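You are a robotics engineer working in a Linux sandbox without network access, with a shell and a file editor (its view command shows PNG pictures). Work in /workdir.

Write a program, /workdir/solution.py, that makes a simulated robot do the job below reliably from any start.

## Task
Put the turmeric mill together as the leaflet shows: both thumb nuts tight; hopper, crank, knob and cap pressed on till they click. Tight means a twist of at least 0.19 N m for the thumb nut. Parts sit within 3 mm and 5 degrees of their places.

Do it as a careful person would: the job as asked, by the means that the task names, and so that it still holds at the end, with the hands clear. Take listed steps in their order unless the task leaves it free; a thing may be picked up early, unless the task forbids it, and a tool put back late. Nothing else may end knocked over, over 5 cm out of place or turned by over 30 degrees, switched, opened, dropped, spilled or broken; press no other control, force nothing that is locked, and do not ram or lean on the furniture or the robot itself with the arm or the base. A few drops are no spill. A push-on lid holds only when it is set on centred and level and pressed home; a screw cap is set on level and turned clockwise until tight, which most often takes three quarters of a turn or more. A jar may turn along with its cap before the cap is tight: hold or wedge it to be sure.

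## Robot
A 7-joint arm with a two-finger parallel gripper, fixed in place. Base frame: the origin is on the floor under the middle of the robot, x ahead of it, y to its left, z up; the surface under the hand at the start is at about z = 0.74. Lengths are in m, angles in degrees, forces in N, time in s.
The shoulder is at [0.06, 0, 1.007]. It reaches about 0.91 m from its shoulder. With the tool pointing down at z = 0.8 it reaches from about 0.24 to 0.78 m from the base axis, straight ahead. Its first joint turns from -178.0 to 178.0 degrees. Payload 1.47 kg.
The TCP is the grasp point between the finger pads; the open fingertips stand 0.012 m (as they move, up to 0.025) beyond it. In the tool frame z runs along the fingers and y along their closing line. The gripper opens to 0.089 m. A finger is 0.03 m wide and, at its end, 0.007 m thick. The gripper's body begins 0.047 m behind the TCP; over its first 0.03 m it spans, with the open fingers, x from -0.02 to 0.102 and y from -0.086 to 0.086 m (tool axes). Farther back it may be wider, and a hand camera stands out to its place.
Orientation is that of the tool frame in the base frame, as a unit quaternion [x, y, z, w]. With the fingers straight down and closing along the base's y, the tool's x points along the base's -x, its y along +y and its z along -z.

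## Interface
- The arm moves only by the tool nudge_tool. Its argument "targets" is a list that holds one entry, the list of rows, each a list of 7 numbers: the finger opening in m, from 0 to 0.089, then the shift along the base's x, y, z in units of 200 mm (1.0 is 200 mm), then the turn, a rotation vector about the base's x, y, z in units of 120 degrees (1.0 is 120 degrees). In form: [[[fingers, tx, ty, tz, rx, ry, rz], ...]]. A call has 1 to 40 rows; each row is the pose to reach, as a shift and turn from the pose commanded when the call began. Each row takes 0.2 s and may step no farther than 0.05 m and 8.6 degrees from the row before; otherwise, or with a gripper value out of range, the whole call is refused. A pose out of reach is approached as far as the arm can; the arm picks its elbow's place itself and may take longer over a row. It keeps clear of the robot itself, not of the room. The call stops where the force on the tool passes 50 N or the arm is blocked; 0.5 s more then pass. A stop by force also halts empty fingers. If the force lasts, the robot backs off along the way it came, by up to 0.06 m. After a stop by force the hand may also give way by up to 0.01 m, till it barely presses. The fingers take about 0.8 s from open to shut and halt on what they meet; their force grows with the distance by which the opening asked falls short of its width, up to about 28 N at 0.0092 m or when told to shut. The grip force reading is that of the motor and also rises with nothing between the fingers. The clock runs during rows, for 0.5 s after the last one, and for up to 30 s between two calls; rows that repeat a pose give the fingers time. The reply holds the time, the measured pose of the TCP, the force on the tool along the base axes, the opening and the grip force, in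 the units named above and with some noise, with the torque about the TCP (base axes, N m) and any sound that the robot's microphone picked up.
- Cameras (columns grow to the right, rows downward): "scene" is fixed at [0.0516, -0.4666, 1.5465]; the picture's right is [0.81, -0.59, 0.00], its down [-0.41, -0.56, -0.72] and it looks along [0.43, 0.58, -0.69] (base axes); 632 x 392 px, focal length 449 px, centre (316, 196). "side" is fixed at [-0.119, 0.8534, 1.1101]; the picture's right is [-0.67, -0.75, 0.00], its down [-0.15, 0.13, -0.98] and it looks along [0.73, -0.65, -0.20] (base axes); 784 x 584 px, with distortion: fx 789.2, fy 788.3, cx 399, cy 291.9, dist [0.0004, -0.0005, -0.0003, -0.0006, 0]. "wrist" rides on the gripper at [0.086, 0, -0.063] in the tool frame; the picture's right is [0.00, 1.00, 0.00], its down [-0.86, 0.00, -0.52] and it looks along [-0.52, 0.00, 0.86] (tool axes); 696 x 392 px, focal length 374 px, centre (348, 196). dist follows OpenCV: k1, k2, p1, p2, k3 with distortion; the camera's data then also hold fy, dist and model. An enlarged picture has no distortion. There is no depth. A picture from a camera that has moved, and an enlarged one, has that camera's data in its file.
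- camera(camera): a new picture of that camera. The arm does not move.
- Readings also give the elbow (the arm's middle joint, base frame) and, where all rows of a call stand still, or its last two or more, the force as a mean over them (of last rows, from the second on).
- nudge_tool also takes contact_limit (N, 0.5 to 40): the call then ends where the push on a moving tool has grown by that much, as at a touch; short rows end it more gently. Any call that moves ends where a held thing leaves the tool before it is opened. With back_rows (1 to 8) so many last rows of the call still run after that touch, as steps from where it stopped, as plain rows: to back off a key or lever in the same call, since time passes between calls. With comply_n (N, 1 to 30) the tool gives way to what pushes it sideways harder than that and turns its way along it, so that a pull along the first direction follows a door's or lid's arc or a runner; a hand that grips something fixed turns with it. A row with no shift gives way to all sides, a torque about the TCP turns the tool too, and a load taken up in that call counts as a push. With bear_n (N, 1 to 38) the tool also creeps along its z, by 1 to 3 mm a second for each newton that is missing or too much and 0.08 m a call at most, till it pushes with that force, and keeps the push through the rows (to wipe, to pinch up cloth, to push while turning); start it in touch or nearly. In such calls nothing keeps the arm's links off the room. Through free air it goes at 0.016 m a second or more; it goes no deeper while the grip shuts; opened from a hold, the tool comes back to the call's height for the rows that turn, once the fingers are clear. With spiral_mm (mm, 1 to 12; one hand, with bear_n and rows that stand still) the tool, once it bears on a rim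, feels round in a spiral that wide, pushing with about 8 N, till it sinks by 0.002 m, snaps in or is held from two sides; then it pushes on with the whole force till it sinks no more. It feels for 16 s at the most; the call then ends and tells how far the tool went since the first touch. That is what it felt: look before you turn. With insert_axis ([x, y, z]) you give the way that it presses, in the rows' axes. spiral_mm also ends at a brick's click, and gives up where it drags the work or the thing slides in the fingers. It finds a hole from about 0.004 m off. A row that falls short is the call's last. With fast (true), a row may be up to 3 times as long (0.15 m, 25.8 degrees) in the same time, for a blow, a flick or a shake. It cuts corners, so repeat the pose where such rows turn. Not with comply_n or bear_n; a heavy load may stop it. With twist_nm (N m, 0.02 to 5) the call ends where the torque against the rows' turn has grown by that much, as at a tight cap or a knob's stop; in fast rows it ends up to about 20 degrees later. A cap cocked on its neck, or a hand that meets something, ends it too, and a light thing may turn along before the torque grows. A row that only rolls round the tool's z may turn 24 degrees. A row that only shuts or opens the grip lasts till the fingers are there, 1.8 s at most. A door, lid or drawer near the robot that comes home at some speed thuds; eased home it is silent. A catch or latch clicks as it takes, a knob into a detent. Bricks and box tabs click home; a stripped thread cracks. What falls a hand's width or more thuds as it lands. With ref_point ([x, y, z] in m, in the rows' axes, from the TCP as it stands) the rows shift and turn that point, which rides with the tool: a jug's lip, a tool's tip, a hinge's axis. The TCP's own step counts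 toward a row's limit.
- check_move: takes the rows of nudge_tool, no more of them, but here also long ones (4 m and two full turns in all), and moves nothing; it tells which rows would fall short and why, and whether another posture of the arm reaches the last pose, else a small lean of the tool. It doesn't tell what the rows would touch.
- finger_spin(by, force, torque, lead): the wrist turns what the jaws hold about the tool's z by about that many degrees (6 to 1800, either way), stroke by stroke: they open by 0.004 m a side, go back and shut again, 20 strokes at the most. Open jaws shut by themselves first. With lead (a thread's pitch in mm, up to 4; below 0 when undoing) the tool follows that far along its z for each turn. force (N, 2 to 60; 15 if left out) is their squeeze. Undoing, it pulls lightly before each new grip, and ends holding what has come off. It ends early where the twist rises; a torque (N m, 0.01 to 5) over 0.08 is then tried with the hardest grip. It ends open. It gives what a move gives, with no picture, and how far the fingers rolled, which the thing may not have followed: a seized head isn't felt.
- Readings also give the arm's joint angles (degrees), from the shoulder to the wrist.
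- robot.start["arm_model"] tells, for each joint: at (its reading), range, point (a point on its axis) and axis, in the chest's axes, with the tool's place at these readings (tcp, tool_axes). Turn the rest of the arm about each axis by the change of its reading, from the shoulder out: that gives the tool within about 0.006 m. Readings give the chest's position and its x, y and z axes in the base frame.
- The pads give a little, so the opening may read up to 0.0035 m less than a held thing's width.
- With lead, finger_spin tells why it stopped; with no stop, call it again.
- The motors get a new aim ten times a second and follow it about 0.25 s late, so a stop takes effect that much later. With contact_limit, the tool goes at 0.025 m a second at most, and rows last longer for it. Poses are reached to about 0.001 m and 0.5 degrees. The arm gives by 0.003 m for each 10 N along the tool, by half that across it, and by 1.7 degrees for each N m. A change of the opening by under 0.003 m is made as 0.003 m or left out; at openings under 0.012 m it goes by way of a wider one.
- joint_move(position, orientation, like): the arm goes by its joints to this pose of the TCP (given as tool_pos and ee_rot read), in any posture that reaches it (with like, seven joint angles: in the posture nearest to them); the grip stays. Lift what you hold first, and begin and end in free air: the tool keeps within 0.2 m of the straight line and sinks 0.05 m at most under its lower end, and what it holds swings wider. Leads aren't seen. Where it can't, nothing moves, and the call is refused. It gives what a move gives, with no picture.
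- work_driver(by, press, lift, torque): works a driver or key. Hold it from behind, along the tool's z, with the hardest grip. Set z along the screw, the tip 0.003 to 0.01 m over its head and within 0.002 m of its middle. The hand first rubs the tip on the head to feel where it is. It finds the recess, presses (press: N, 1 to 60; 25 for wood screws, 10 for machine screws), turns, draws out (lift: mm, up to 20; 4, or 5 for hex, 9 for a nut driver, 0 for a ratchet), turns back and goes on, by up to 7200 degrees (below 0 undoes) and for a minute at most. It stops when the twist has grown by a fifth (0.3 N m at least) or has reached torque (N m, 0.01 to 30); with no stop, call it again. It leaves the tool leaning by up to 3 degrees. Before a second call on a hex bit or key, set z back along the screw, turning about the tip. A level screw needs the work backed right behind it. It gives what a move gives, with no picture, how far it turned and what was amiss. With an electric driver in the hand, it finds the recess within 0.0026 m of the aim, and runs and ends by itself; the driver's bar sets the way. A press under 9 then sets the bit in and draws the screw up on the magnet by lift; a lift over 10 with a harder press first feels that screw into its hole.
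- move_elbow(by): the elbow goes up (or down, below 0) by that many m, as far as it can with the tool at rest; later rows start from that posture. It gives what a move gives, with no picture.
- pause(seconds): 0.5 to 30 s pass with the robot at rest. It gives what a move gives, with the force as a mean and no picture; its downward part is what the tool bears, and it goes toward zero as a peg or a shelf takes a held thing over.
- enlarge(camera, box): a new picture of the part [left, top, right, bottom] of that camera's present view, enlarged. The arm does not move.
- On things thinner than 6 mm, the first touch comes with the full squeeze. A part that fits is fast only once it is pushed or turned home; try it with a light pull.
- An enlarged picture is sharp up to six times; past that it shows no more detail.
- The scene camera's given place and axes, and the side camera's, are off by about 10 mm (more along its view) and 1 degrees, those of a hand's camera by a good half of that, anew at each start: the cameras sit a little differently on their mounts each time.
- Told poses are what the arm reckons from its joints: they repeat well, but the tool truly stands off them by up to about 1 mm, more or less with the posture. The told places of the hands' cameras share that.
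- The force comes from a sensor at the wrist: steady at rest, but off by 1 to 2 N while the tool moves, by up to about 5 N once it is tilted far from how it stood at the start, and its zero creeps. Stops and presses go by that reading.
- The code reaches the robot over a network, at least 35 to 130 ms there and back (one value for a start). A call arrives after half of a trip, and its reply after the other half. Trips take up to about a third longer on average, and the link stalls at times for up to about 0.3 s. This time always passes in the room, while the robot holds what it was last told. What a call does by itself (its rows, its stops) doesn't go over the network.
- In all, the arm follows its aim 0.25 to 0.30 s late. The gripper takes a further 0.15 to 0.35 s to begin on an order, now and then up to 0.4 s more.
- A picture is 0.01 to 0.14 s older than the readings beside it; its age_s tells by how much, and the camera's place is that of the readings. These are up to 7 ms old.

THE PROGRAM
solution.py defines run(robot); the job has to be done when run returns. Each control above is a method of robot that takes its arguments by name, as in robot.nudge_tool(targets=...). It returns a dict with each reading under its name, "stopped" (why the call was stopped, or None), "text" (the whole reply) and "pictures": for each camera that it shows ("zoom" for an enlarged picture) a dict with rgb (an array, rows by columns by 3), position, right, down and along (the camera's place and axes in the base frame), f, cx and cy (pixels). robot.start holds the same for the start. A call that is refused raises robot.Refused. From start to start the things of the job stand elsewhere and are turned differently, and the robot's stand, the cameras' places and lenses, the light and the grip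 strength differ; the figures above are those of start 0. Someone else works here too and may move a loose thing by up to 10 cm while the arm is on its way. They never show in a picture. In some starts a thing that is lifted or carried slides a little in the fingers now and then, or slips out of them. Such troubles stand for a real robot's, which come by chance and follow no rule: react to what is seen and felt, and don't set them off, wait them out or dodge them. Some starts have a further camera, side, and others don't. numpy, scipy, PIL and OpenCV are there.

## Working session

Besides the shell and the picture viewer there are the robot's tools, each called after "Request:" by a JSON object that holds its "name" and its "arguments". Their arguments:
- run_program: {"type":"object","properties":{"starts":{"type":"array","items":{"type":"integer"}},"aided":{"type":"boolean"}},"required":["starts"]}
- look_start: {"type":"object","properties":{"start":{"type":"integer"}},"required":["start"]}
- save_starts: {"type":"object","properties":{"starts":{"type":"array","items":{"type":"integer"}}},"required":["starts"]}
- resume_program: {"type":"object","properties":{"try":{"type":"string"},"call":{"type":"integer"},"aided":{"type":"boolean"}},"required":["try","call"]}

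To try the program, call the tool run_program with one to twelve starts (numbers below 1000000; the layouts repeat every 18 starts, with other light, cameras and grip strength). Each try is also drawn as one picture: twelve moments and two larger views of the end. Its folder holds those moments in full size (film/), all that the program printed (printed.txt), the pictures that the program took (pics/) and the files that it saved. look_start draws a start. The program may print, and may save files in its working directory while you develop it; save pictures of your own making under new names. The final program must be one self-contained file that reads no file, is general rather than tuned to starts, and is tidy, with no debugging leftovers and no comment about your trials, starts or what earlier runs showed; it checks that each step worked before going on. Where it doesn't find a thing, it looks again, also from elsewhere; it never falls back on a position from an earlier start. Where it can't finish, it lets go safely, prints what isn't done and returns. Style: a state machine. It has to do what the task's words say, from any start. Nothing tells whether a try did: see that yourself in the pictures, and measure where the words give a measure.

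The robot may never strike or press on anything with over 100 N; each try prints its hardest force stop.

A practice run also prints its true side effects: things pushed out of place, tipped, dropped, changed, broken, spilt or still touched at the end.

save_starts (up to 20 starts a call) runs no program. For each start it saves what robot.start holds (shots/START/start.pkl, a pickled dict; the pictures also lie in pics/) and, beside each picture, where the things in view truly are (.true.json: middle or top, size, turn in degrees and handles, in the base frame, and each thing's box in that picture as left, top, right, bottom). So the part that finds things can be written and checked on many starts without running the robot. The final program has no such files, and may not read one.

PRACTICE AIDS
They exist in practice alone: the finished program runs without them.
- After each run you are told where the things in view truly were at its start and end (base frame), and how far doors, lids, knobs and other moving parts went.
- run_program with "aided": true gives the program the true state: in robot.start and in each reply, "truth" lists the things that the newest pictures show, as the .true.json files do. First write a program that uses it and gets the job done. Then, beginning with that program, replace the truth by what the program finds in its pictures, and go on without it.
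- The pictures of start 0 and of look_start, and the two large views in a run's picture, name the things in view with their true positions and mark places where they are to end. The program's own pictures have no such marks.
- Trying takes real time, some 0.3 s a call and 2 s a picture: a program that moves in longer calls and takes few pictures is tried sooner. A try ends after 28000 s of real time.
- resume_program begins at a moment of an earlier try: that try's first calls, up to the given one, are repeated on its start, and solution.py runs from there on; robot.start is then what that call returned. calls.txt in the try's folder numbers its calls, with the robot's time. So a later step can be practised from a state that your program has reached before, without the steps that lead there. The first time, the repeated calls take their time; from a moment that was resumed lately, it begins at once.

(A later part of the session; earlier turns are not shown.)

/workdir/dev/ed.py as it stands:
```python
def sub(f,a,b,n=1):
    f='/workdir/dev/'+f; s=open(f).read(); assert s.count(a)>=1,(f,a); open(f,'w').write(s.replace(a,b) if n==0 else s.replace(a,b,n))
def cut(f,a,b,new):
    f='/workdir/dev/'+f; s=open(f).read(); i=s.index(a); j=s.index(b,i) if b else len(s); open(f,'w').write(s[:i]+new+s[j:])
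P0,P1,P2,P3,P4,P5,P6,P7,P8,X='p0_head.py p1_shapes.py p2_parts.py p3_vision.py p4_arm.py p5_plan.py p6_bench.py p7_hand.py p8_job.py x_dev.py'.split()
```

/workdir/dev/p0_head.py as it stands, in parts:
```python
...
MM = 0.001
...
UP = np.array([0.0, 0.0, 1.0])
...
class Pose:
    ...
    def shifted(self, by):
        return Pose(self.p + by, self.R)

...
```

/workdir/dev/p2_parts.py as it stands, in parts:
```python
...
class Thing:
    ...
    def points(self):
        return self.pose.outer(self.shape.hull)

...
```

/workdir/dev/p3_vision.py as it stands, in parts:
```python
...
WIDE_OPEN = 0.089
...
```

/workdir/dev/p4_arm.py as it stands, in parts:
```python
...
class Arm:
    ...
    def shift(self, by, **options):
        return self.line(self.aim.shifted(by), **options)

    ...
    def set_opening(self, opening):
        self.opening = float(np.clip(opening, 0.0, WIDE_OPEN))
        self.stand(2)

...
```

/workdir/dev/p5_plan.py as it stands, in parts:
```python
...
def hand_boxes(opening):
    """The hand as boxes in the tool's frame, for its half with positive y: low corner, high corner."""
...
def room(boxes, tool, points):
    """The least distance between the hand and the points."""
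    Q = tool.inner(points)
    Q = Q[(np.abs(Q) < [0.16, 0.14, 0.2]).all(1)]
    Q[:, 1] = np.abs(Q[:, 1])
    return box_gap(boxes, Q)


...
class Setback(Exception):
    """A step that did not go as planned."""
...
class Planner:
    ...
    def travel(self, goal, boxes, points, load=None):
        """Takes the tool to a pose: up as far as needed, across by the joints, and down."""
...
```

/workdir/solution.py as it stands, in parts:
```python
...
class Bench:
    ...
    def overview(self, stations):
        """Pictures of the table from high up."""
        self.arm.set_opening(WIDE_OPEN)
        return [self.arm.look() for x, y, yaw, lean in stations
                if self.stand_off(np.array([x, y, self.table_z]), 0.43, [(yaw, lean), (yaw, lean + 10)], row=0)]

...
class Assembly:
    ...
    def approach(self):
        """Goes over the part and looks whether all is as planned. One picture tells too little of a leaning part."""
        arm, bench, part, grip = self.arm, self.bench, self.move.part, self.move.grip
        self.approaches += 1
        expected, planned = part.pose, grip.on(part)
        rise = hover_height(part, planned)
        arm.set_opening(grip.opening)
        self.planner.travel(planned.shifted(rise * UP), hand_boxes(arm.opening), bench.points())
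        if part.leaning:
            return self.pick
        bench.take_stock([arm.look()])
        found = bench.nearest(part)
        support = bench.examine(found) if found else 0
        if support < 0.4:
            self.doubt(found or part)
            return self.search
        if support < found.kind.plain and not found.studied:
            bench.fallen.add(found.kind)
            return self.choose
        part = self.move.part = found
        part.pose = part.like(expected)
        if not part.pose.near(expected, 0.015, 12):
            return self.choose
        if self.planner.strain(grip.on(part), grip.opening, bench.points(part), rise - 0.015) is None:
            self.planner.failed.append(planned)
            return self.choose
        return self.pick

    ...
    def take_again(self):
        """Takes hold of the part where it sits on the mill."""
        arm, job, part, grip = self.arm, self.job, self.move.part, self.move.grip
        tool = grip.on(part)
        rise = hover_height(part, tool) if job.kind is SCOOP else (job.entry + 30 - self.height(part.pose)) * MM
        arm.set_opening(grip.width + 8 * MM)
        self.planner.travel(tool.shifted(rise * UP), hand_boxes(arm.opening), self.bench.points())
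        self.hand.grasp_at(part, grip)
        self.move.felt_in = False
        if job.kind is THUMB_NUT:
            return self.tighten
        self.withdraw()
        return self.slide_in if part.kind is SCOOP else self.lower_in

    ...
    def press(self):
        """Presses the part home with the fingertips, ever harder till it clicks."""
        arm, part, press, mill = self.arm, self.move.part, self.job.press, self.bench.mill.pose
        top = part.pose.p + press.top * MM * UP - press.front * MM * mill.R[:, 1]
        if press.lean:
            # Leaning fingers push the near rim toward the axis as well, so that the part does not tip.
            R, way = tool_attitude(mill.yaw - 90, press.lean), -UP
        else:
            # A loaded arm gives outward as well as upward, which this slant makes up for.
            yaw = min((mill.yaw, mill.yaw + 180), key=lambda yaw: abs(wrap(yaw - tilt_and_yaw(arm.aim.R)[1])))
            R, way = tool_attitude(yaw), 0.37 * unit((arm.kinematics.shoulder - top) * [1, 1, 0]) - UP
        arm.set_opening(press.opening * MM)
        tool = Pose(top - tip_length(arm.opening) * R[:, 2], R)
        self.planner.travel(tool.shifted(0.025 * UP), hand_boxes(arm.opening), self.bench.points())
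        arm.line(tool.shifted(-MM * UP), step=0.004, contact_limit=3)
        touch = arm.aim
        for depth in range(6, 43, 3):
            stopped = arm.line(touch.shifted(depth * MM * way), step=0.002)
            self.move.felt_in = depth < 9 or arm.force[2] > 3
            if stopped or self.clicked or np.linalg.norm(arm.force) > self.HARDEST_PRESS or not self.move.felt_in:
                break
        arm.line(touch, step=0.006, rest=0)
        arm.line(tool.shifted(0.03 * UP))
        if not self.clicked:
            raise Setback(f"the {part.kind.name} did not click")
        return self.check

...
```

View /tmp/m.png

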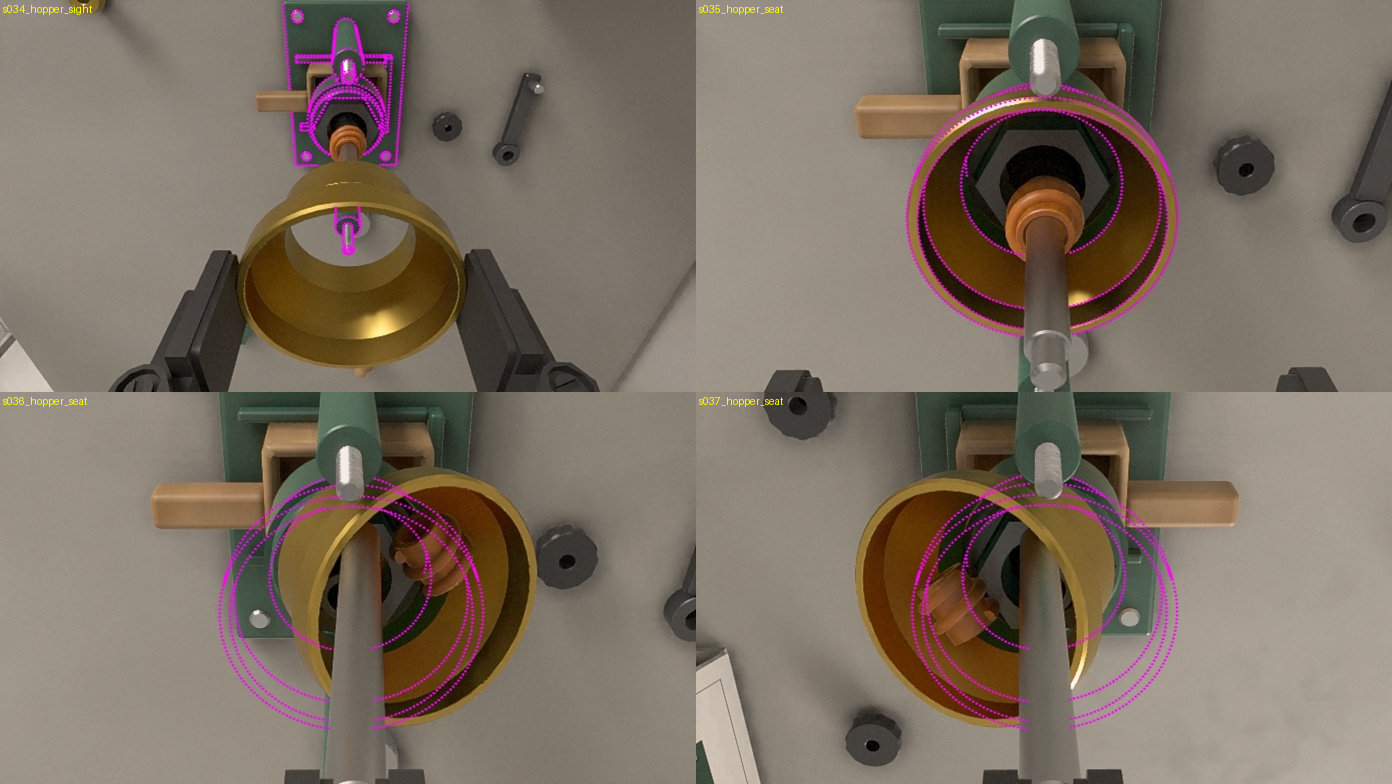

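```bash
cd /workdir && cat dev/p4_arm.py dev/p5_plan.py
```

```text
# ---------------------------------------------------------------- the arm

FINGERS_DOWN = np.diag([-1.0, 1.0, -1.0])


def tool_attitude(yaw, lean=0.0):
    """Fingers down with the camera toward yaw + 180; a positive lean lifts the camera's side."""
    return turn([0, 0, yaw]) @ turn([0, lean, 0]) @ FINGERS_DOWN


def tip_length(opening):
    """How far the fingertips stand beyond the TCP."""
    return math.sqrt(0.055 ** 2 - (opening / 2 - 0.009) ** 2) - 0.030


def tilt_and_yaw(R):
    """Splits a tool attitude into a turn about the vertical and a tilt that follows it."""
    hinge = np.cross(-UP, R[:, 2])
    tilt = unit(hinge) * angle_between(-UP, R[:, 2])
    return tilt, heading((turn(-tilt) @ R @ FINGERS_DOWN)[:, 0])


class Kinematics:
    """Tells which poses the arm reaches, and where its links then are."""

    def __init__(self, start):
        model = start["arm_model"]
        chest = np.array(start["chest position"])
        self.at = np.radians(model["at"])
        self.low, self.high = np.radians(model["range"]).T
        self.points = np.array(model["point"]) + chest
        self.axes = unit(np.array(model["axis"]))
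        self.tool = Pose(model["tcp"] + chest, Rotation.from_matrix(np.array(model["tool_axes"]).T).as_matrix())
        self.shoulder = self.points[1]

    def forward(self, q):
        """The tool's pose, and a point and the axis of each joint."""
        turns = Rotation.from_rotvec(self.axes * (q - self.at)[:, None]).as_matrix()
        R, t = np.eye(3), np.zeros(3)
        points, axes = np.empty((7, 3)), np.empty((7, 3))
        for k in range(7):
            points[k], axes[k] = R @ self.points[k] + t, R @ self.axes[k]
            R = R @ turns[k]
            t = points[k] - R @ self.points[k]
        return Pose(t, R) @ self.tool, points, axes

    def solve(self, goal):
        """Joint angles in degrees with the elbow up, or None where the pose is out of reach."""
        wrist = goal.p - 0.247 * goal.axis - self.shoulder
        if not 0.2 < np.linalg.norm(wrist) < 0.73:
            return None
        azimuth = heading(wrist)
        q = np.radians([azimuth, 10, 0, 90, 0, 75, wrap(azimuth - 180 - tilt_and_yaw(goal.R)[1])])
        moving = [0, 1, 3, 4, 5, 6]
        for _ in range(25):
            pose, points, axes = self.forward(q)
            miss = np.r_[goal.p - pose.p, 0.2 * np.radians(turn_vector(goal.R @ pose.R.T))]
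            if np.linalg.norm(miss) < 0.3 * MM:
                q[6] = wrap(q[6], 2 * np.pi)
                inside = ((q > self.low + 0.03) & (q < self.high - 0.03)).all()
                return np.degrees(q) if inside and q[3] < math.radians(170) else None
            J = np.vstack([np.cross(axes, pose.p - points).T, 0.2 * axes.T])[:, moving]
            step = np.linalg.solve(J.T @ J + 1e-5 * np.eye(6), J.T @ miss)
            q[moving] += step * min(1.0, 0.5 / np.abs(step).max())
        return None

    def links(self, joints):
        """Points along the forearm and the wrist."""
        pose, points, axes = self.forward(np.radians(joints))
        bend = points[4] + axes[4] * np.dot(points[3] - points[4], axes[4])
        chain = [points[3], bend, points[4], points[6] - 0.097 * pose.axis, points[6]]
        return np.vstack([line_points(a, b, 0.025)[0] for a, b in zip(chain, chain[1:])])


class Arm:
    """Moves and pictures. Rows count from the pose last commanded, which is kept as aim."""

    def __init__(self, robot):
        self.robot = robot
        self.reading = robot.start
        self.opening = WIDE_OPEN
        self.kinematics = Kinematics(robot.start)
        self.mount = Pose()
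        self.offsets = []
        self.sounds = ""
        self.lens = self.view(robot.start["pictures"]["wrist"])
        self.aim = self.pose

    @property
    def read_pose(self):
        return Pose(self.reading["tool_pos"], Rotation.from_quat(self.reading["ee_rot"]).as_matrix())

    @property
    def pose(self):
        """The tool's pose, without the steady offset between its reading and the camera's."""
        offset = np.median(self.offsets, 0)
        return self.read_pose.shifted(offset[:3]).turned(offset[3:])

    @property
    def joints(self):
        return np.array(self.reading["joint angles"])

    @property
    def width(self):
        return self.reading["grip_width"]

    @property
    def force(self):
        return np.array(self.reading["wrist_force"])

    @property
    def hand_camera(self):
        """The camera's pose in the tool's frame."""
        return TOLD_CAMERA @ self.mount

    def call(self, control, aim=None, **arguments):
        """Runs a control that should end at aim. Returns why it stopped, if it did."""
        self.reading = getattr(self.robot, control)(**arguments)
        self.sounds += self.reading.get("heard") or ""
        stopped = self.reading["stopped"]
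        give = (4 + 0.9 * np.linalg.norm(self.force)) * MM
        self.aim = self.pose if aim is None or stopped or self.pose.gap(aim)[0] > give else aim
        return stopped

    def send(self, poses, **options):
        """Runs through the poses, one a row."""
        for first in range(0, len(poses), 40):
            batch, origin = poses[first:first + 40], self.aim
            rows = [[self.opening, *(pose.p - origin.p) / 0.2, *turn_vector(pose.R @ origin.R.T) / 120] for pose in batch]
            aim = None if "bear_n" in options else batch[-1]
            if self.call("nudge_tool", aim, targets=[np.array(rows).tolist()], **options) or self.aim is not aim:
                break
        return self.reading["stopped"]

    def line(self, goal, step=0.03, rest=1, **options):
        """Goes straight to a pose."""
        return self.send(straight(self.aim, goal, step) + [goal] * rest, **options)

    def shift(self, by, **options):
        return self.line(self.aim.shifted(by), **options)

    def stand(self, rows=2, **options):
        return self.send([self.aim] * rows, **options)

    def set_opening(self, opening):
        self.opening = float(np.clip(opening, 0.0, WIDE_OPEN))
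        self.stand(2)

    def swing(self, goal, joints):
        """Goes to a pose by the joints, in free air. Where that is refused, rows follow the same way."""
        offset = np.median(self.offsets, 0)
        told = goal.shifted(-offset[:3]).turned(-offset[3:])
        try:
            return self.call("joint_move", goal, position=told.p.tolist(), like=joints.tolist(),
                             orientation=Rotation.from_matrix(told.R).as_quat().tolist())
        except self.robot.Refused:
            marks = [self.kinematics.forward(q)[0] for q in np.radians(np.linspace(self.joints, joints, 12)[1:-1])]
            return self.send([pose for a, b in zip([self.aim, *marks], [*marks, goal]) for pose in straight(a, b, 0.03)])

    def view(self, picture):
        view, read = View(picture, self.mount, self.width), self.read_pose
        self.offsets.append(np.r_[view.tool.p - read.p, turn_vector(view.tool.R @ read.R.T)])
        return view

    def look(self, point=None, span=None):
        """A picture from the hand; with a point, enlarged so that it is span high there."""
        if point is not None:
            Q = (self.pose @ self.hand_camera).inner(point)
            half = max(self.lens.f * span / Q[2] / 2, self.lens.extent[1] / 12) * self.lens.extent / self.lens.extent[1]
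            if half[1] < 0.45 * self.lens.extent[1]:
                middle = np.clip(self.lens.centre + self.lens.f * Q[:2] / Q[2], half, self.lens.extent - half)
                frame = [int(round(edge)) for edge in (*(middle - half), *(middle + half))]
                return self.view(self.robot.enlarge(camera="wrist", box=frame)["pictures"]["zoom"])
        return self.view(self.robot.camera(camera="wrist")["pictures"]["wrist"])

    def facing(self, point, distance, R, row=0.0):
        """The tool pose from which the camera sees a point; row is its angle below the picture's middle."""
        sight = distance * np.array([0, math.sin(math.radians(row)), math.cos(math.radians(row))])
        return Pose(point - R @ self.hand_camera.outer(sight), R)


def straight(start, goal, step):
    distance, angle = start.gap(goal)
    count = max(1, math.ceil(distance / step), math.ceil(angle / 8))
    return [start.towards(goal, k / count) for k in range(1, count + 1)]


# ---------------------------------------------------------------- planning moves and grips

ALL_LEANS = range(-40, 60, 5)


def hand_boxes(opening):
    """The hand as boxes in the tool's frame, for its half with positive y: low corner, high corner."""
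    tip, gap = tip_length(opening) / MM, opening / 2 / MM
    return MM * np.array([[-15, gap, tip - 8, 15, gap + 7, tip],
                          [-15, gap, tip - 38, 15, gap + 13, tip - 8],
                          [-15, 14, -50, 15, gap + 42, tip - 38],
                          [-20, -50, -77, 20, 50, tip - 72],
                          [-38, -55, -150, 38, 55, -72],
                          [-56, -30, -130, 0, 30, -78],
                          [20, -16, -120, 102, 16, -47]])


def finger_shape(opening):
    x0, y0, _, x1, y1, _ = hand_boxes(opening)[1] / MM
    tip = tip_length(opening) / MM
    return Shape(box(x0, x1, y0 - 0.5, y1, -50, tip), box(x0, x1, -y1, 0.5 - y0, -50, tip))


def lowest(boxes, tool):
    """The height of each box's lowest corner."""
    middle, half = (boxes[:, :3] + boxes[:, 3:]) / 2, (boxes[:, 3:] - boxes[:, :3]) / 2
    up = tool.R[2]
    return tool.p[2] + middle @ [up[0], -abs(up[1]), up[2]] - half @ np.abs(up)


def box_gap(boxes, Q):
    """The least distance between boxes and points, up to 0.05 m; negative for a point inside."""
    outside = np.maximum(boxes[:, None, :3] - Q, Q - boxes[:, None, 3:])
    return (np.linalg.norm(np.maximum(outside, 0), axis=2) + np.minimum(outside.max(2), 0)).min(initial=0.05)


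def room(boxes, tool, points):
    """The least distance between the hand and the points."""
    Q = tool.inner(points)
    Q = Q[(np.abs(Q) < [0.16, 0.14, 0.2]).all(1)]
    Q[:, 1] = np.abs(Q[:, 1])
    return box_gap(boxes, Q)


def clearance(tool, boxes, points, load):
    """How near the hand and its load (a shape and its pose in the hand, or None) come to the points or the table."""
    gap = min(room(boxes, tool, points), lowest(boxes, tool).min() - TABLE_Z)
    if load:
        shape, pose = load[0], tool @ load[1]
        gap = min(gap, box_gap(np.r_[shape.low, shape.high][None], pose.inner(points)),
                  pose.outer(shape.hull)[:, 2].min() - TABLE_Z)
    return gap


class Setback(Exception):
    """A step that did not go as planned."""


def grip_pose(point, width, dip, R, offset):
    """The tool's pose with the point between the pads and the fingertips' lowest corner dip below it.

    The more the hand leans, the nearer to that corner the point has to lie.
    """
    slope = R[2, 0]
    least = 15 * MM - (dip + 0.5 * MM * R[2, 2]) / max(abs(slope), 0.01)
    aside = np.clip(15 * slope + offset, -10, 10) * MM
    if least > 0:
        aside = math.copysign(max(aside * np.sign(slope), least), slope)
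    depth = (dip + aside * slope - 15 * MM * abs(slope)) / -R[2, 2]
    return Pose(point + R @ [aside, 0, depth - tip_length(width)], R)


def spanning(part, yaw):
    """The hold across a part's middle for a hand with this yaw."""
    return Hold(tuple(part.shape.middle / MM), np.ptp(part.points @ level(yaw + 90)) / MM, 6)


def closings(part, holds):
    """The holds on a part as it rests, each with the hand's yaws at which the jaws close about level on it.

    Given no holds, the jaws take a lying part roughly, from any side.
    """
    if abs(part.pose.axis[2]) > 0.9:
        return [(hold, part.pose.yaw + np.arange(hold.spin, hold.spin + 360, hold.step)) for hold in holds]
    if not holds:
        return [(spanning(part, yaw), (yaw, yaw + 180)) for yaw in range(0, 180, 15) if spanning(part, yaw).width < 45]
    along = heading(part.pose.axis)
    spin = heading(part.pose.R.T @ level(along + 90)) - 90
    across = [(hold, (along, along + 180)) for hold in holds if abs(wrap(spin - hold.spin, hold.step)) < 16]
    ends = spanning(part, along + 90)
    by_ends = ends.width < 70 and part.kind.period < 180 and abs(part.pose.axis[2]) < 0.3
    return across + [(ends, (along - 90, along + 90))] * int(by_ends)


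def squared(pose, point, jaws):
    """The pose into which jaws that shut along this line turn a part which tilts toward one of them."""
    slant = 90 - angle_between(pose.axis, jaws)
    return pose.turned(slant * unit(np.cross(jaws, pose.axis)), point) if abs(slant) < 45 else pose


@dataclass
class Grip:
    """One way to take a part, in its frame: the tool as it comes down, the tool once the jaws are shut, and the point."""
    approach: Pose
    tool: Pose
    point: np.ndarray
    width: float
    opening: float
    lean: float
    cost: float

    def on(self, part):
        """The tool's pose at a part that rests."""
        return part.pose @ self.approach

    def leans_for(self, tilt, short=0):
        """The hand's leans at which the part's axis has this tilt (None: the one it had when it was taken).

        They may lie beyond the hand's range by short.
        """
        axis = tool_attitude(0, self.lean) @ self.tool.R[2]
        if tilt is None:
            return [self.lean]
        now = math.degrees(math.atan2(axis[0], axis[2]))
        leans = {round(self.lean + wrap(side * tilt - now), 1) for side in (-1, 1)}
        return [lean for lean in leans if -50 - short < lean < 60 + short and abs(axis[1]) < 0.3]


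class Planner:
    """Finds postures, grips and ways that keep the arm clear of given points."""

    LINK_RADIUS = 0.055

    def __init__(self, arm):
        self.arm, self.kinematics = arm, arm.kinematics
        self.failed = []

    def link_room(self, joints, points):
        links = self.kinematics.links(joints)
        gap = cdist(links, points[::3]).min(initial=1.0)
        return min(gap, links[:, 2].min() - TABLE_Z) - self.LINK_RADIUS

    def posture(self, tool, boxes, points, margin):
        """Joint angles for a pose in which all stays clear, or None."""
        if lowest(boxes[2:], tool).min() < TABLE_Z + 6 * MM or room(boxes, tool, points) < margin:
            return None
        joints = self.kinematics.solve(tool)
        return joints if joints is not None and self.link_room(joints, points) > 0.01 else None

    def ascent(self, tool, height):
        """Poses from this one up to a height, drawn in toward the shoulder as far as reach asks; or None."""
        inward = unit((self.kinematics.shoulder - tool.p) * [1, 1, 0])
        poses, drawn = [tool], 0.0
        for rise in np.linspace(0, height - tool.p[2], 1 + max(0, math.ceil((height - tool.p[2]) / 0.03)))[1:]:
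            while self.kinematics.solve(tool.shifted(rise * UP + drawn * inward)) is None:
                drawn += 0.01
                if drawn > rise / 2:
                    return None
            poses.append(tool.shifted(rise * UP + drawn * inward))
        return poses

    def strain(self, tool, opening, points, rise):
        """How awkward it is to come down to a pose from rise above it; None where the arm cannot."""
        boxes = hand_boxes(opening)
        joints = self.posture(tool, boxes, points, 2 * MM)
        above = None if joints is None else self.kinematics.solve(tool.shifted(rise * UP))
        if above is None or abs(above[6] - joints[6]) > 90:
            return None
        gap = min(room(boxes, tool.shifted(height * UP), points) for height in np.arange(0, rise, 0.015))
        if gap < 2 * MM:
            return None
        return abs(joints[6]) / 150 + (max(joints[3] - 140, 0) + max(20 - joints[5], 0)) / 20 + 12 * MM / min(gap, 0.03)

    def grips(self, part, holds, leans, points, offsets=(0,)):
        """The ways in which the hand can take a part, the easiest first. An offset (mm) takes it by the pads' edge."""
        found = []
        for hold, yaws in closings(part, holds):
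            point, width, askew = np.array(hold.point) * MM, hold.width * MM, math.radians(abs(hold.askew))
            if askew and cdist([part.middle], points).min() < part.shape.size / 2 + 5 * MM:
                continue
            span = width / math.cos(askew) + 0.03 * math.tan(askew)
            dip = min(hold.dip * MM, part.pose.outer(point)[2] - part.points[:, 2].min() - 1.5 * MM)
            for yaw, lean, offset in itertools.product(yaws, leans, offsets):
                spot = part.pose.outer(point)
                tool = grip_pose(spot, width, dip, tool_attitude(yaw, lean), offset)
                if room(hand_boxes(width)[3:], tool, part.points) < 3 * MM:
                    continue
                approach, held = tool.turned(hold.askew * UP, spot), squared(part.pose, spot, tool.R[:, 1])
                cost = abs(lean) / 10 + held.gap(part.pose)[1] / 5 + 3 * (hold is not part.kind.holds[0])
                cost += 5 * sum(approach.near(bad, 0.008, 25) for bad in self.failed)
                for spare, narrow in ((16 * MM, 0), (8 * MM, 1)):
                    grip = Grip(part.pose.inverse() @ approach, held.inverse() @ tool, point, width,
                                min(span + spare, WIDE_OPEN), lean, cost + narrow)
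                    strain = self.strain(approach, grip.opening, points, hover_height(part, tool))
                    if strain is not None:
                        grip.cost += strain
                        found.append(grip)
                        if strain < 2.5:
                            break
        return sorted(found, key=lambda grip: grip.cost)

    def swing_room(self, start, end, boxes, points, load):
        count = 2 + int(np.abs((end - start) * [1, 1, 1, 1, 0.5, 0.5, 0.25]).max() / 1.5)
        least = 1.0
        for joints in np.linspace(start, end, count):
            tool = self.kinematics.forward(np.radians(joints))[0]
            least = min(least, clearance(tool, boxes, points, load), self.link_room(joints, points))
        return least

    def travel(self, goal, boxes, points, load=None):
        """Takes the tool to a pose: up as far as needed, across by the joints, and down."""
        arm = self.arm
        ways = []
        for height in min(arm.aim.p[2], goal.p[2]) + np.arange(0, 0.34, 0.03):
            up, down = self.ascent(arm.aim, height), self.ascent(goal, height)
            if up and down:
                start, end = self.kinematics.solve(up[-1]) if up[1:] else arm.joints, self.kinematics.solve(down[-1])
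                if end is not None:
                    gaps = [clearance(pose, boxes, points, load) for leg in (up, down) for pose in leg
                            if np.linalg.norm((pose.p - leg[0].p)[:2]) > 0]
                    gap = min([self.swing_room(start, end, boxes, points, load), *gaps])
                    ways.append((gap, len(ways), up, down, end))
                    if ways[-1][0] > 0.03:
                        break
        if not ways or max(ways)[0] < 0.008:
            raise Setback("no clear way for the arm")
        _, _, up, down, end = max(ways)
        stopped = (up[1:] and arm.send(up[1:])) or arm.swing(down[-1], end) or arm.send([*down[::-1], goal])
        if stopped:
            raise Setback(f"the arm was stopped on its way ({stopped})")

    @staticmethod
    def routes(start, goal, points):
        """Corners of ways between two places: up, across by way of a bend, up or down, and across again.

        Those come first that stay low and over bare table, where a fall does the least harm.
        """
        routes = []
        for z in start[2] + np.array([0, 0.03, 0.07, 0.12]):
            around = [goal + reach * level(angle) for reach in (0.11, 0.15) for angle in range(0, 360, 30)]
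            for stage in around if goal[2] > z + 0.03 else [goal]:
                for aside in (0, 0.06, -0.06, 0.14, -0.14, 0.24, -0.24):
                    bend = (start + stage) / 2 + aside * level(heading(stage - start) + 90)
                    routes.append([start, *([x, y, z] for x, y, _ in (start, bend, stage)), stage, goal])
        routes = np.array(routes)
        legs = np.diff(routes, axis=1)
        marks = routes[:, :-1, None] + legs[:, :, None] * np.linspace(0.05, 0.95, 8)[:, None]
        crowded = ramp(cKDTree(points[::3, :2]).query(marks[..., :2])[0], 0.06, 0.02)
        harm = ((marks[..., 2] - TABLE_Z) * (1 + 3 * crowded)).mean(2) * np.linalg.norm(legs, axis=2)
        return routes[np.argsort(harm.sum(1))]

    def rows_along(self, corners, start, goal):
        """Poses along a route. The hand turns on the way across, in the sense that its last joint allows."""
        yaws = [tilt_and_yaw(pose.R)[1] for pose in (start, goal)]
        middles = [heading(pose.p - self.kinematics.shoulder) - 180 for pose in (start, goal)]
        first, last = (middle + wrap(yaw - middle) for yaw, middle in zip(yaws, middles))
        tilt = turn_vector(turn([0, 0, first - last]) @ goal.R @ start.R.T)
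        lengths = np.linalg.norm(np.diff(corners, axis=0), axis=1)
        shares = [0, 0, (lengths[1] + MM) / (lengths[1] + lengths[2] + 2 * MM), 1, 1, 1]
        rows = []
        for k, length in enumerate(lengths):
            angle = (shares[k + 1] - shares[k]) * (abs(last - first) + np.linalg.norm(tilt))
            count = math.ceil(max(length / 0.025, angle / 8))
            for gone in [*np.linspace(0, 1, count + 1)[1:], 1] if count else []:
                share = shares[k] + gone * (shares[k + 1] - shares[k])
                rows.append(Pose(corners[k] + gone * (corners[k + 1] - corners[k]),
                                 turn([0, 0, share * (last - first)]) @ turn(share * tilt) @ start.R))
        return rows

    def passable(self, rows, boxes, points, load):
        """Whether the arm can follow the rows with everything clear. It may start and end in a narrow place."""
        ends = [(pose.p, clearance(pose, boxes, points, load) - MM) for pose in (self.arm.aim, rows[-1])]
        for pose in rows:
            margin = min(0.012, *(gap + max(np.linalg.norm(pose.p - p) - 0.07, 0) / 4 for p, gap in ends))
            if clearance(pose, boxes, points, load) < margin:
                return False
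        before = self.arm.joints
        for pose in rows:
            joints = self.kinematics.solve(pose)
            if joints is None or abs(joints[6] - before[6]) > 90 or self.link_room(joints, points) < 0.01:
                return False
            before = joints
        return True

    def convey(self, goal, boxes, points, load):
        """Takes the tool and its load to a pose by the safest route that is open, else high over everything."""
        arm = self.arm
        for corners in self.routes(arm.aim.p, goal.p, points)[:400]:
            rows = self.rows_along(corners, arm.aim, goal)
            if self.passable(rows, boxes, points, load):
                stopped = arm.send(rows)
                if stopped:
                    raise Setback(f"the arm was stopped on its way ({stopped})")
                break
        if not arm.aim.near(goal, MM, 1):
            self.travel(goal, boxes, points, load)


def hover_height(part, tool):
    """How far above its grip the hand stops to look at a part."""
    return part.points[:, 2].max() + 0.03 - lowest(hand_boxes(0.04), tool).min()
```

```bash
cd /workdir && python3 - <<'EOF'
exec(open('/workdir/dev/ed.py').read())
sub(P5,'''    def swing_room(self''','''    def set_fingers(self, opening, points):
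        """Opens or shuts the empty hand, once it has risen far enough for the fingers to meet nothing."""
        arm, before = self.arm, self.arm.opening
        sweep = np.vstack([hand_boxes(width)[:3] for width in np.linspace(before, opening, 8)])
        rise = next((z for z in np.arange(0, 0.1, 0.01) if room(sweep, arm.aim.shifted(z * UP), points) > 0.01), 0.1)
        if rise:
            arm.shift(rise * UP)
        arm.set_opening(opening)
        if arm.width > opening + 4.5 * MM:
            arm.set_opening(before)
            raise Setback("the fingers met something as they shut")

    def swing_room(self''')
sub(P6,'self.arm.set_opening(WIDE_OPEN)','self.planner.set_fingers(WIDE_OPEN, self.points())',0)
sub(P8,'''        arm.set_opening(grip.opening)
        self.planner.travel(planned''','''        self.planner.set_fingers(grip.opening, bench.points())
        self.planner.travel(planned''')
sub(P8,'''        arm.set_opening(grip.width + 8 * MM)
        self.planner.travel(tool''','''        self.planner.set_fingers(grip.width + 8 * MM, self.bench.points())
        self.planner.travel(tool''')
sub(P8,'arm.set_opening(press.opening * MM)','self.planner.set_fingers(press.opening * MM, self.bench.points())')
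sub(P8,'            arm.set_opening(grip.opening)\n','            self.planner.set_fingers(grip.opening, bench.points())\n')
EOF
grep -n "class Press" -A10 dev/p2_parts.py; grep -n "def points" -B1 -A4 dev/p2_parts.py; grep -h -A3 '  press' runs/039_start3[4-8]/log.txt | grep ' w ' | cut -c1-100 | head -8
for s in 39 45; do sed -n '/pick scoop/,/measure scoop/p' runs/039_start$s/log.txt | cut -c1-170; done
```

```text
117:class Press:
118-    """Where the fingertips press a part home (mm): this high over its foot, and this far to the front of its axis."""
119-    top: float
120-    opening: float = 0
121-    front: float = 0
122-    lean: float = 0
123-
124-
125-@dataclass(frozen=True)
126-class Peg:
127-    """The end of a part that others are slipped over, and how far it may stand from its place (mm)."""
194-    @property
195:    def points(self):
196-        return self.pose.outer(self.shape.hull)
197-
198-    @property
199-    def middle(self):
   #208 nudge_ 3 t 346.9 [  0.7 -36.  124.5] F [-0.4 -0.3  1.3] w 0.0  
   #209 nudge_ t 348.6 [  0.7 -35.8 124. ] F [-5.  -0.6  9.5] w 0.0  
   #210 nudge_ t 349.9 [  1.  -36.3 123.4] F [-7.7 -0.6 13.5] w 0.0  
   #391 nudge_ 3 t 933.7 [ -0.1   0.1 176.9] F [-0.2 -0.4  1.4] w 12.4 stopped in row 8: the force o
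   #392 nudge_ t 935.4 [ -0.1  -0.8 176.8] F [-0.1  0.   8.5] w 12.0  
   #393 nudge_ t 936.7 [ -0.1  -0.5 176.8] F [-0.7 -0.2 12.4] w 12.0  
   #431 nudge_ 3 t 990.0 [  0.9   0.2 191.9] F [ 0.2 -0.2  1.6] w 0.0 stopped in row 8: the force on
   #432 nudge_ t 991.7 [  0.6  -0.4 191.7] F [ 0.1 -0.2  8. ] w 0.0  
== pick scoop #57 t 96.1 [0.532, 0.069, 0.74] tilt 0 lean 15 cost 2.92 seat
  found [-0.11 -0.01  0.2 ] [0. 0. 0.] 0.75 s006
   #65 nudge_ 5 t 108.5 [-142.9  -83.9   16.4] F [0.3 0.1 0.3] w 29.5  
  slide_in scoop #67 t 111.5
  route 1 17 z 96 cpu 0.06
  inhand [ 0.44 -0.01  0.12] [ 0. -0. -0.] 0.62  [  0.4 -75.3  22.2] s007
  sight [0.06 0.41 9.93] [0.92] s008
   #72 nudge_ 3 t 118.6 [  0.2 -69.4  11.7] F [-0.7  0.5  0.2] w 13.9 stopped in row 5: the force on the tool changed by as much a 
   #74 nudge_ 3 t 121.2 [  1.  -69.2  11.3] F [-1.   0.5  0.3] w 13.9 stopped in row 4: the force on the tool changed by as much a 
   #76 nudge_ 3 t 123.9 [ -1.  -69.4  12.2] F [-2.3  0.2  0.7] w 13.9 stopped in row 5: the force on the tool changed by as much a 
   #78 nudge_ 3 t 126.4 [  1.6 -69.3  12.1] F [-1.5  0.3  0.5] w 13.9 stopped in row 4: the force on the tool changed by as much a 
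   #80 nudge_ 3 t 129.0 [ -2.1 -69.5  12.4] F [-1.3  0.3 -0.1] w 13.9 stopped in row 4: the force on the tool changed by as much a 
   #82 nudge_ 3 t 131.6 [  2.9 -69.3  11.9] F [-1.1  0.3  0.1] w 13.9 stopped in row 4: the force on the tool changed by as much a 
   #84 nudge_ 3 t 134.1 [ -3.  -69.4  11.5] F [-1.7  0.3  0.7] w 13.9 stopped in row 4: the force on the tool changed by as much a 
   #86 nudge_ 3 t 136.7 [  3.5 -69.5  11.6] F [-0.6  0.5  0. ] w 13.9 stopped in row 4: the force on the tool changed by as much a 
   #88 nudge_ 3 t 139.3 [ -2.9 -69.7  12.2] F [-1.2  0.6  0.3] w 13.9 stopped in row 4: the force on the tool changed by as much a 
!! recover the scoop does not slide in #88 139.3 [ -2.9 -69.7  12.2]
  put_back scoop #88 t 139.3
  set_down scoop #88 t 139.3
  route 2 16 z 53 cpu 0.06
  inhand [-0.24  0.06 -0.06] [0.  0.1 0. ] 0.64  [-94.3 -85.   15.6] s009
   #91 nudge_ 2 t 145.0 [-94.3 -84.3   0.2] F [0.6 0.4 0.5] w 13.9 stopped in row 5: the force on the tool changed by as much a 
  study scoop #101 [0.533, 0.091, 0.757] tilt 0 -> 0  0.38 s010
== pick scoop #101 t 159.0 [0.533, 0.07, 0.74] tilt 0 lean 15 cost 2.94 seat
  found [-0.1  -0.09  0.15] [0.  0.  0.1] 0.72 s011
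   #108 nudge_ 5 t 176.3 [-143.5  -83.6   16.4] F [0.1 0.  0.2] w 29.5  
  slide_in scoop #110 t 179.3
  route 1 17 z 96 cpu 0.08
  inhand [ 0.41 -0.03  0.11] [ 0.  0. -0.] 0.62  [  0.2 -75.2  21.6] s012
  sight [0.18 0.33 9.9 ] [0.93] s013
   #115 nudge_ 3 t 187.0 [  0.3 -59.8  12.6] F [-0.5  0.4  0.3] w 13.9  
   #116 nudge_ 6 t 190.6 [ 0.5  0.8 10.9] F [-1.1  0.4  0.3] w 13.9 stopped in row 15: the force on the tool changed by as much  
   #117 nudge_ 3 t 191.8 [ 0.7  1.1 10.1] F [-0.9  0.4  0.8] w 13.9  
  measure scoop 1 [ 1.27 -0.19  0.  ] [ 0.  -0.1  0.1] 0.73 s014
== pick scoop #72 t 121.2 [0.516, 0.408, 0.74] tilt 0 lean 15 cost 2.64 seat
  found [ 0.1  -0.09  0.22] [ 0.  0. -0.] 0.67 s008
   #80 nudge_ 5 t 134.5 [-294.8  -68.7   16.2] F [ 0.1  0.1 -0.2] w 30.1  
  slide_in scoop #82 t 137.7
  route 2 23 z 96 cpu 0.07
  inhand [-0.63 -0.27 -0.17] [ 0.   0.2 -0. ] 0.69  [  0.1 -76.2  21.7] s009
  sight [-0.13  0.37  9.9 ] [0.92] s010
   #87 nudge_ 3 t 146.4 [ -0.6 -68.8  12.2] F [-0.2  0.1 -0.7] w 14.0 stopped in row 5: the force on the tool changed by as much a 
   #89 nudge_ 3 t 149.3 [  1.3 -69.6  11.2] F [-0.9 -0.2 -0.7] w 14.0 stopped in row 5: the force on the tool changed by as much a 
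   #91 nudge_ 3 t 152.0 [ -1.5 -69.3  11.5] F [-0.8  0.  -0.4] w 14.0 stopped in row 4: the force on the tool changed by as much a 
   #93 nudge_ 3 t 154.7 [  2.3 -69.4  12.5] F [-0.9 -0.2 -0.5] w 14.0 stopped in row 4: the force on the tool changed by as much a 
   #95 nudge_ 3 t 157.5 [ -2.6 -69.4  11.7] F [-1.3 -0.1 -0.2] w 14.0 stopped in row 4: the force on the tool changed by as much a 
   #97 nudge_ 3 t 160.3 [  3.  -69.3  11.4] F [-0.8  0.  -0.5] w 14.0 stopped in row 4: the force on the tool changed by as much a 
   #99 nudge_ 3 t 163.2 [ -3.3 -69.3  12.3] F [-0.8  0.1 -0.7] w 14.0 stopped in row 5: the force on the tool changed by as much a 
   #101 nudge_ 3 t 166.0 [  3.2 -69.6  12.2] F [-0.9  0.1 -0.8] w 14.0 stopped in row 4: the force on the tool changed by as much a 
   #103 nudge_ 3 t 168.7 [ -3.3 -69.2  11.9] F [-0.3  0.1 -0.4] w 14.0 stopped in row 4: the force on the tool changed by as much a 
!! recover the scoop does not slide in #103 168.7 [ -3.3 -69.2  11.9]
  put_back scoop #103 t 168.7
  set_down scoop #104 t 169.8
  route 8 26 z 83 cpu 0.17
  inhand [-0.25  0.02 -0.07] [-0.   0.3 -0. ] 0.79  [-332.5 -100.9   15.4] s011
   #107 nudge_ 2 t 177.9 [-331.9 -100.4    0.8] F [ 0.3 -0.2  0.4] w 14.0 stopped in row 5: the force on the tool changed by as much a 
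  study scoop #116 [0.53, 0.392, 0.757] tilt 0 -> 0  0.37 s012
== pick scoop #116 t 189.7 [0.516, 0.408, 0.74] tilt 0 lean 15 cost 2.64 seat
  found [ 0.01 -0.01  0.05] [0. 0. 0.] 0.77 s013
   #123 nudge_ 5 t 209.4 [-295.   -67.5   16.2] F [ 0.1  0.1 -0.3] w 30.1  
  slide_in scoop #125 t 212.5
  route 2 23 z 96 cpu 0.07
  inhand [-0.17 -0.32 -0.05] [ 0.   0.2 -0. ] 0.72  [ -0.1 -75.4  21.7] s014
  sight [-0.29  0.37  9.87] [0.93] s015
   #130 nudge_ 3 t 221.8 [ -0.3 -59.6  11.7] F [-0.2  0.  -0.6] w 14.0  
   #131 nudge_ 6 t 225.4 [-0.2  1.  11.5] F [-1.9  0.2  0.1] w 14.0 stopped in row 15: the force on the tool changed by as much  
   #132 nudge_ 3 t 226.8 [0.1 0.9 9.9] F [-0.2  0.2  0. ] w 14.0 stopped in row 3: the force on the tool changed by as much a 
  measure scoop 1 [ 0.3  -0.75  0.  ] [ 0.  -0.2  0.1] 0.74 s016
```

```bash
cd /workdir && sed -n 1,115p dev/p2_parts.py; sed -n 140,172p dev/p2_parts.py; grep -h -A4 'slide_in' runs/0{25,26,28,34,39}_*/log.txt | grep -E 'nudge_ 3' | awk '{print $6,$7,$8,$9}' | cut -c1-22 | paste -sd' ' | fold -w 200
```

```text
# ---------------------------------------------------------------- the mill and its parts
# The mill's axes, as the leaflet's reader sees it: x to the right, y to the back, z up from the table.

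POST_X = 50
PIN_X = 66


def mill_shape():
    pieces = [box(-68.6, 68.6, -47.4, 47.4, 0.8, 9.8), box(-31, 31, 31.4, 36, 9.8, 21.8),
              Turned([(53.9, 27), (80, 27), (80, 24.5), (87.1, 24.5), (88, 23.6)]),
              hexagon(37, 62, 87.2, cut=True), hexagon(39, 87.9, 88, cut=True),
              bore(5.35, 66.3, 66.4), bore(7.35, 66.3, 66.4)]
    for side in (-1, 1):
        pieces += [Turned([(9.8, 8), (133.6, 8), (133.6, 3), (157, 3), (158, 2)], (side * POST_X, 0)),
                   box(side * 28.8 - 2.1, side * 28.8 + 2.1, -39.5, 31.4, 9.8, 17.3),
                   box(side * 34.5 - 8.5, side * 34.5 + 8.5, -6.8, 6.8, 57, 72.9)]
        pieces += [Turned([(9.8, 4.1), (10.6, 4.1)], (side * 59.2, y)) for y in (-37.1, 37.1)]
    return Shape(*pieces)


def leaflet_shape():
    shape = Shape(box(-211, 211, 0, 2, 0, 297), box(-202, 202, -0.01, 0, 7.5, 93), *LEAFLET_PLAN.pieces)
    shape.hull = MM * np.array([(x, 0, z) for x in np.linspace(-211, 211, 43) for z in np.linspace(0, 297, 31)])
    return shape


def tube(profile, radius):
    return Shape(Turned(profile), bore(radius, profile[0][0], profile[-1][0]))


@dataclass(frozen=True)
class Hold:
    """Where the jaws take a part (mm): about this point, reaching dip below it, turned by a multiple of step.

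    Jaws that come askew by some degrees turn the part to their own line as they shut.
    """
    point: tuple
    width: float
    dip: float
    spin: float = 0
    step: float = 15
    askew: float = 0


@dataclass(frozen=True)
class Kind:
    """A kind of part. The first hold is the one for fitting it; period is the turn after which it looks the same.

    tilts are the angles of its axis from the vertical at which it can rest, the one that it comes in first.
    plain is the least share of its edges that a near picture shows when its pose is right.
    A long part is carried higher by sag (mm), as it can slide that far down in the fingers.
    """
    name: str
    colour: str
    shape: Shape
    holds: tuple = ()
    period: float = 0
    tilts: tuple = (0, 90, 180)
    plain: float = 0.45
    sag: float = 0

    def stance(self, tilt, spin):
        return resting(self.shape, turn([0, tilt, 0]) @ turn([0, 0, spin]), np.zeros(3))


def resting(shape, R, spot):
    """The pose of a shape with this attitude whose middle is over a spot of the table."""
    middle = R @ shape.middle
    return Pose(spot - [middle[0], middle[1], 0 if R[2, 2] > 0.9999 else (shape.hull @ R[2]).min()], R)


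MILL = Kind("mill", "green", mill_shape())
LEAFLET_PLAN = Shape(box(98, 179.5, -0.01, 0, 24.5, 79.4))
LEAFLET_STANCE = Pose([0, 0, 2 * MM], turn([-30, 0, 0]))
LEAFLET = Kind("leaflet", "green", leaflet_shape())
HOLDER = Kind("spindle holder", "wood", Shape(box(-34, 34, -34, 34, 0, 4), box(-21.5, 21.5, -21.5, 21.5, 4, 29.3),
                                              bore(6, 4, 29.3)), period=90, tilts=(0,))
RING_BURR = Kind("ring burr", "dark", Shape(hexagon(36, 0, 34), bore(13.4, 0, 34)),
                 (Hold((0, 0, 29), 36, 7, 90, 60), Hold((0, 0, 24), 41, 7, 0, 60)), period=60, tilts=(0, 90), plain=0.65)
SCOOP = Kind("scoop", "wood", Shape(Block(-26.1, -21.2, -30, 30, 0, 33.6, 2), Block(21.2, 26.1, -30, 30, 0, 33.6, 2),
                                    Block(-26.1, 26.1, -30, -26, 0, 33.6, 2), Block(-26.1, 26.1, 26, 30, 0, 33.6, 2),
                                    Block(-26.1, 26.1, -30, 30, 0, 2.3, 1.1), box(-21.2, 21.2, -26, 26, 2, 2.4),
                                    Block(-7.1, 7.1, -72.2, -28, 12.8, 26.9, 3.5)),
             (Hold((0, -54, 20), 14, 8, 90, 180), Hold((0, 0, 24), 52, 10, 90, 180), Hold((0, 0, 31), 60, 2.5, 0, 180)),
             period=360, plain=0.55)
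SPINDLE = Kind("spindle", "steel", Shape(Turned([(0, 4), (1, 5), (119.5, 5), (119.5, 3.5), (128, 3.5), (129, 2.5)])),
               tuple(Hold((0, 0, z), 10, 14) for z in (100, 65, 25)), tilts=(0, 90), plain=0.5, sag=30)
SPACER = Kind("spacer", "brass", tube([(0.3, 8), (11.7, 8)], 5.35), (Hold((0, 0, 6), 16, 4),), tilts=(0, 90), plain=0.7)
CONE_BURR = Kind("cone burr", "dark", tube([(0, 12.2), (16, 8), (27, 8)], 5.35), (Hold((0, 0, 22), 16, 5),),
                 tilts=(0, 100, 180), plain=0.65)
AUGER = Kind("auger", "orange", Shape(Turned([(0, 7.9), (20, 7.9)]), Turned([(3, 10.5), (16.5, 10.5)]), bore(5.8, 0, 20)),
             (Hold((0, 0, 10), 21, 7),), tilts=(0, 90))
HOPPER = Kind("hopper", "brass", Shape(Turned([(0, 28), (16.5, 28), (35, 37), (43.7, 37)]),
                                       Turned([(0, 24.9), (16.5, 24.9), (33, 34.1), (43.7, 34.1)], cut=True)),
              (Hold((0, 0, 39), 74, 5),), tilts=(0, 74.5, 180))
BRIDGE = Kind("bridge", "green", Shape(box(-61.9, 61.9, -12.9, 12.9, 0.2, 9.7), bore(8.25, 0.2, 9.7),
                                       bore(3.35, 0.2, 9.7, (-POST_X, 0)), bore(3.35, 0.2, 9.7, (POST_X, 0))),
              tuple(Hold((0, 0, 5), 25.8, 3.5, 0, 180, askew) for askew in (0, -35, 35)), period=180, tilts=(0,))
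BUSH = Kind("bush", "brass", tube([(0, 7.7), (8.9, 7.7), (8.9, 11.5), (17.6, 11.5)], 5.3), (Hold((0, 0, 13.5), 23, 3),),
            tilts=(0, 69, 90, 180), plain=0.75)
THUMB_NUT = Kind("thumb nut", "dark", tube([(0, 7.5), (5.5, 7.5), (5.5, 13), (13.65, 12.25)], 3.4),
                 (Hold((0, 0, 9.5), 25.6, 4),), tilts=(0, 45, 90, 180), plain=0.7)
FINENESS_RING = Kind("fineness ring", "steel", tube([(0.1, 17.5), (10.8, 17.25)], 5.55),
                     (Hold((0, 0, 5.5), 35.2, 3.5),), tilts=(0, 90))
CRANK = Kind("crank", "dark", Shape(Turned([(0.4, 11), (11.2, 11)]), box(9, 73.7, -7, 7, 0.6, 7.9), bore(5.25, 0.4, 11.2),
                                    Turned([(7.9, 4), (23.1, 4), (24.1, 3)], (PIN_X, 0))),
             (Hold((0, 0, 6), 22, 4, 0, 180), Hold((PIN_X, 0, 16), 8, 7)), period=360, tilts=(0,))
CAP = Kind("cap", "red", Shape(Turned([(0.3, 9), (12.2, 9), (15, 7.2)], smooth=True), bore(3.9, 0.3, 9)),
           (Hold((0, 0, 7), 18, 4),), plain=0.7)
KNOB = Kind("knob", "wood", Shape(Turned([(0, 9), (15, 9), (20.8, 13), (29.8, 13), (34.7, 10.5), (38, 5.5)], smooth=True),
                                  bore(4.7, 0, 15)),
            (Hold((0, 0, 26), 26, 9),), tilts=(90, 79, 0), plain=0.65)



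    The part meets the mill at entry and is let go at release. yaws are the hand's, in the mill's axes.
    """
    kind: Kind
    seat: tuple
    entry: float
    release: float
    peg: Peg = None
    yaws: tuple = (0, 180)
    leans: tuple = (0, 10, 20)
    press: Press = None


JOBS = [
    Job(RING_BURR, (0, 0, 62), 88, 67, yaws=(30, 150, 210, 330)),
    Job(SCOOP, (0, 0.8, 10), 10, 10, yaws=(270,), leans=(15, 25)),
    Job(SPINDLE, (0, 0, 56), 96, 56, yaws=(0, 180, 270), leans=(0, 10, 20, 30, 40)),
    Job(SPACER, (0, 0, 68), 185, 120, SPINDLE_END),
    Job(CONE_BURR, (0, 0, 80), 185, 105, SPINDLE_END),
    Job(AUGER, (0, 0, 107), 185, 119, SPINDLE_END),
    Job(HOPPER, (0, 0, 80), 185, 88, press=Press(44.5, front=37, lean=25)),
    Job(BRIDGE, (0, 0, 134), 185, 134, SPINDLE_END),
    Job(BUSH, (0, 0, 135), 185, 135, SPINDLE_END),
    Job(THUMB_NUT, (-POST_X, 0, 144), 158, 149, leans=(0,)),
    Job(THUMB_NUT, (POST_X, 0, 144), 158, 149, leans=(0,)),
    Job(FINENESS_RING, (0, 0, 153), 185, 153, SPINDLE_END),
    Job(CRANK, (0, 0, 164), 185, 165, SPINDLE_END, yaws=(180, 0), press=Press(12, opening=12)),
    Job(CAP, (0, 0, 176.5), 185, 177, SPINDLE_END, press=Press(15)),
    Job(KNOB, (PIN_X, 0, 172), 188, 173, CRANK_PIN, yaws=(0, 180, 270), press=Press(38)),
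]


def quarter_turns(kind, tilt):
[ -0.3 -59.8 11.7] [ -0.2 -59.3 11.8] [ -0.1 -59.5 11.9] [ 0.1 -59.8 12.1] [ 0.5 -58.5 11.6] [ -1.2 -59.4 11.9] [ -0.2 -59.4 11.7] [ -0.3 -59.4 11.8] [ -0.5 -69.1 11.5] [ -0.2 -69.4 11.3] [ 0.1 -59.8 
11.1] [ 0.2 -59.8 11.6] [ -0.1 -59.6 11.7] [ 0. -58.3 12.4] [ -0.1 -59.8 11.6] [ 0.2 -59. 12.6] [ -0.3 -59.3 12.2] [ 0.3 -59.6 12.1] [ -0.4 -59.4 11.7] [ 0.4 -59.1 12. [ -0.2 -59.7 12. [ -1. -59.4 12.
1] [ 0.4 -69.2 10.6] [ -0.9 -59.5 12.1] [ -0.4 -59.9 12.9] [ -0.8 -69.8 11.7] [ -0. -59.1 11.8] [ 0.5 -59.7 11.7] [ -0.2 -60.2 12.1] [ -0.2 -59. 12.4] [ -0.2 -59. 11.7] [ -0.3 -59.6 12. [ -0.5 -59.8 1
1.7] [ 0.8 -59.4 12.2] [ -0. -70.3 12.1] [ -0. -59.8 11.9] [ -0.3 -59.3 12.1] [ -0.4 -59.9 12.1] [ 0.1 -59.5 11.3] [ 0.2 -58.7 11.8] [ -0.3 -58.8 12.1] [ -0.2 -58.4 11.9] [ 0.2 -69.4 11.7] [ 0.3 -59.8
 12.6] [ 0.7 -68.9 10.7] [ 0.2 -59.5 11.8] [ 0.2 -59.4 12.3] [ -0.1 -68.1 11.4] [ -1. -59.5 11.8] [ -0.6 -68.8 12.2] [ -0.3 -59.6 11.7]
```

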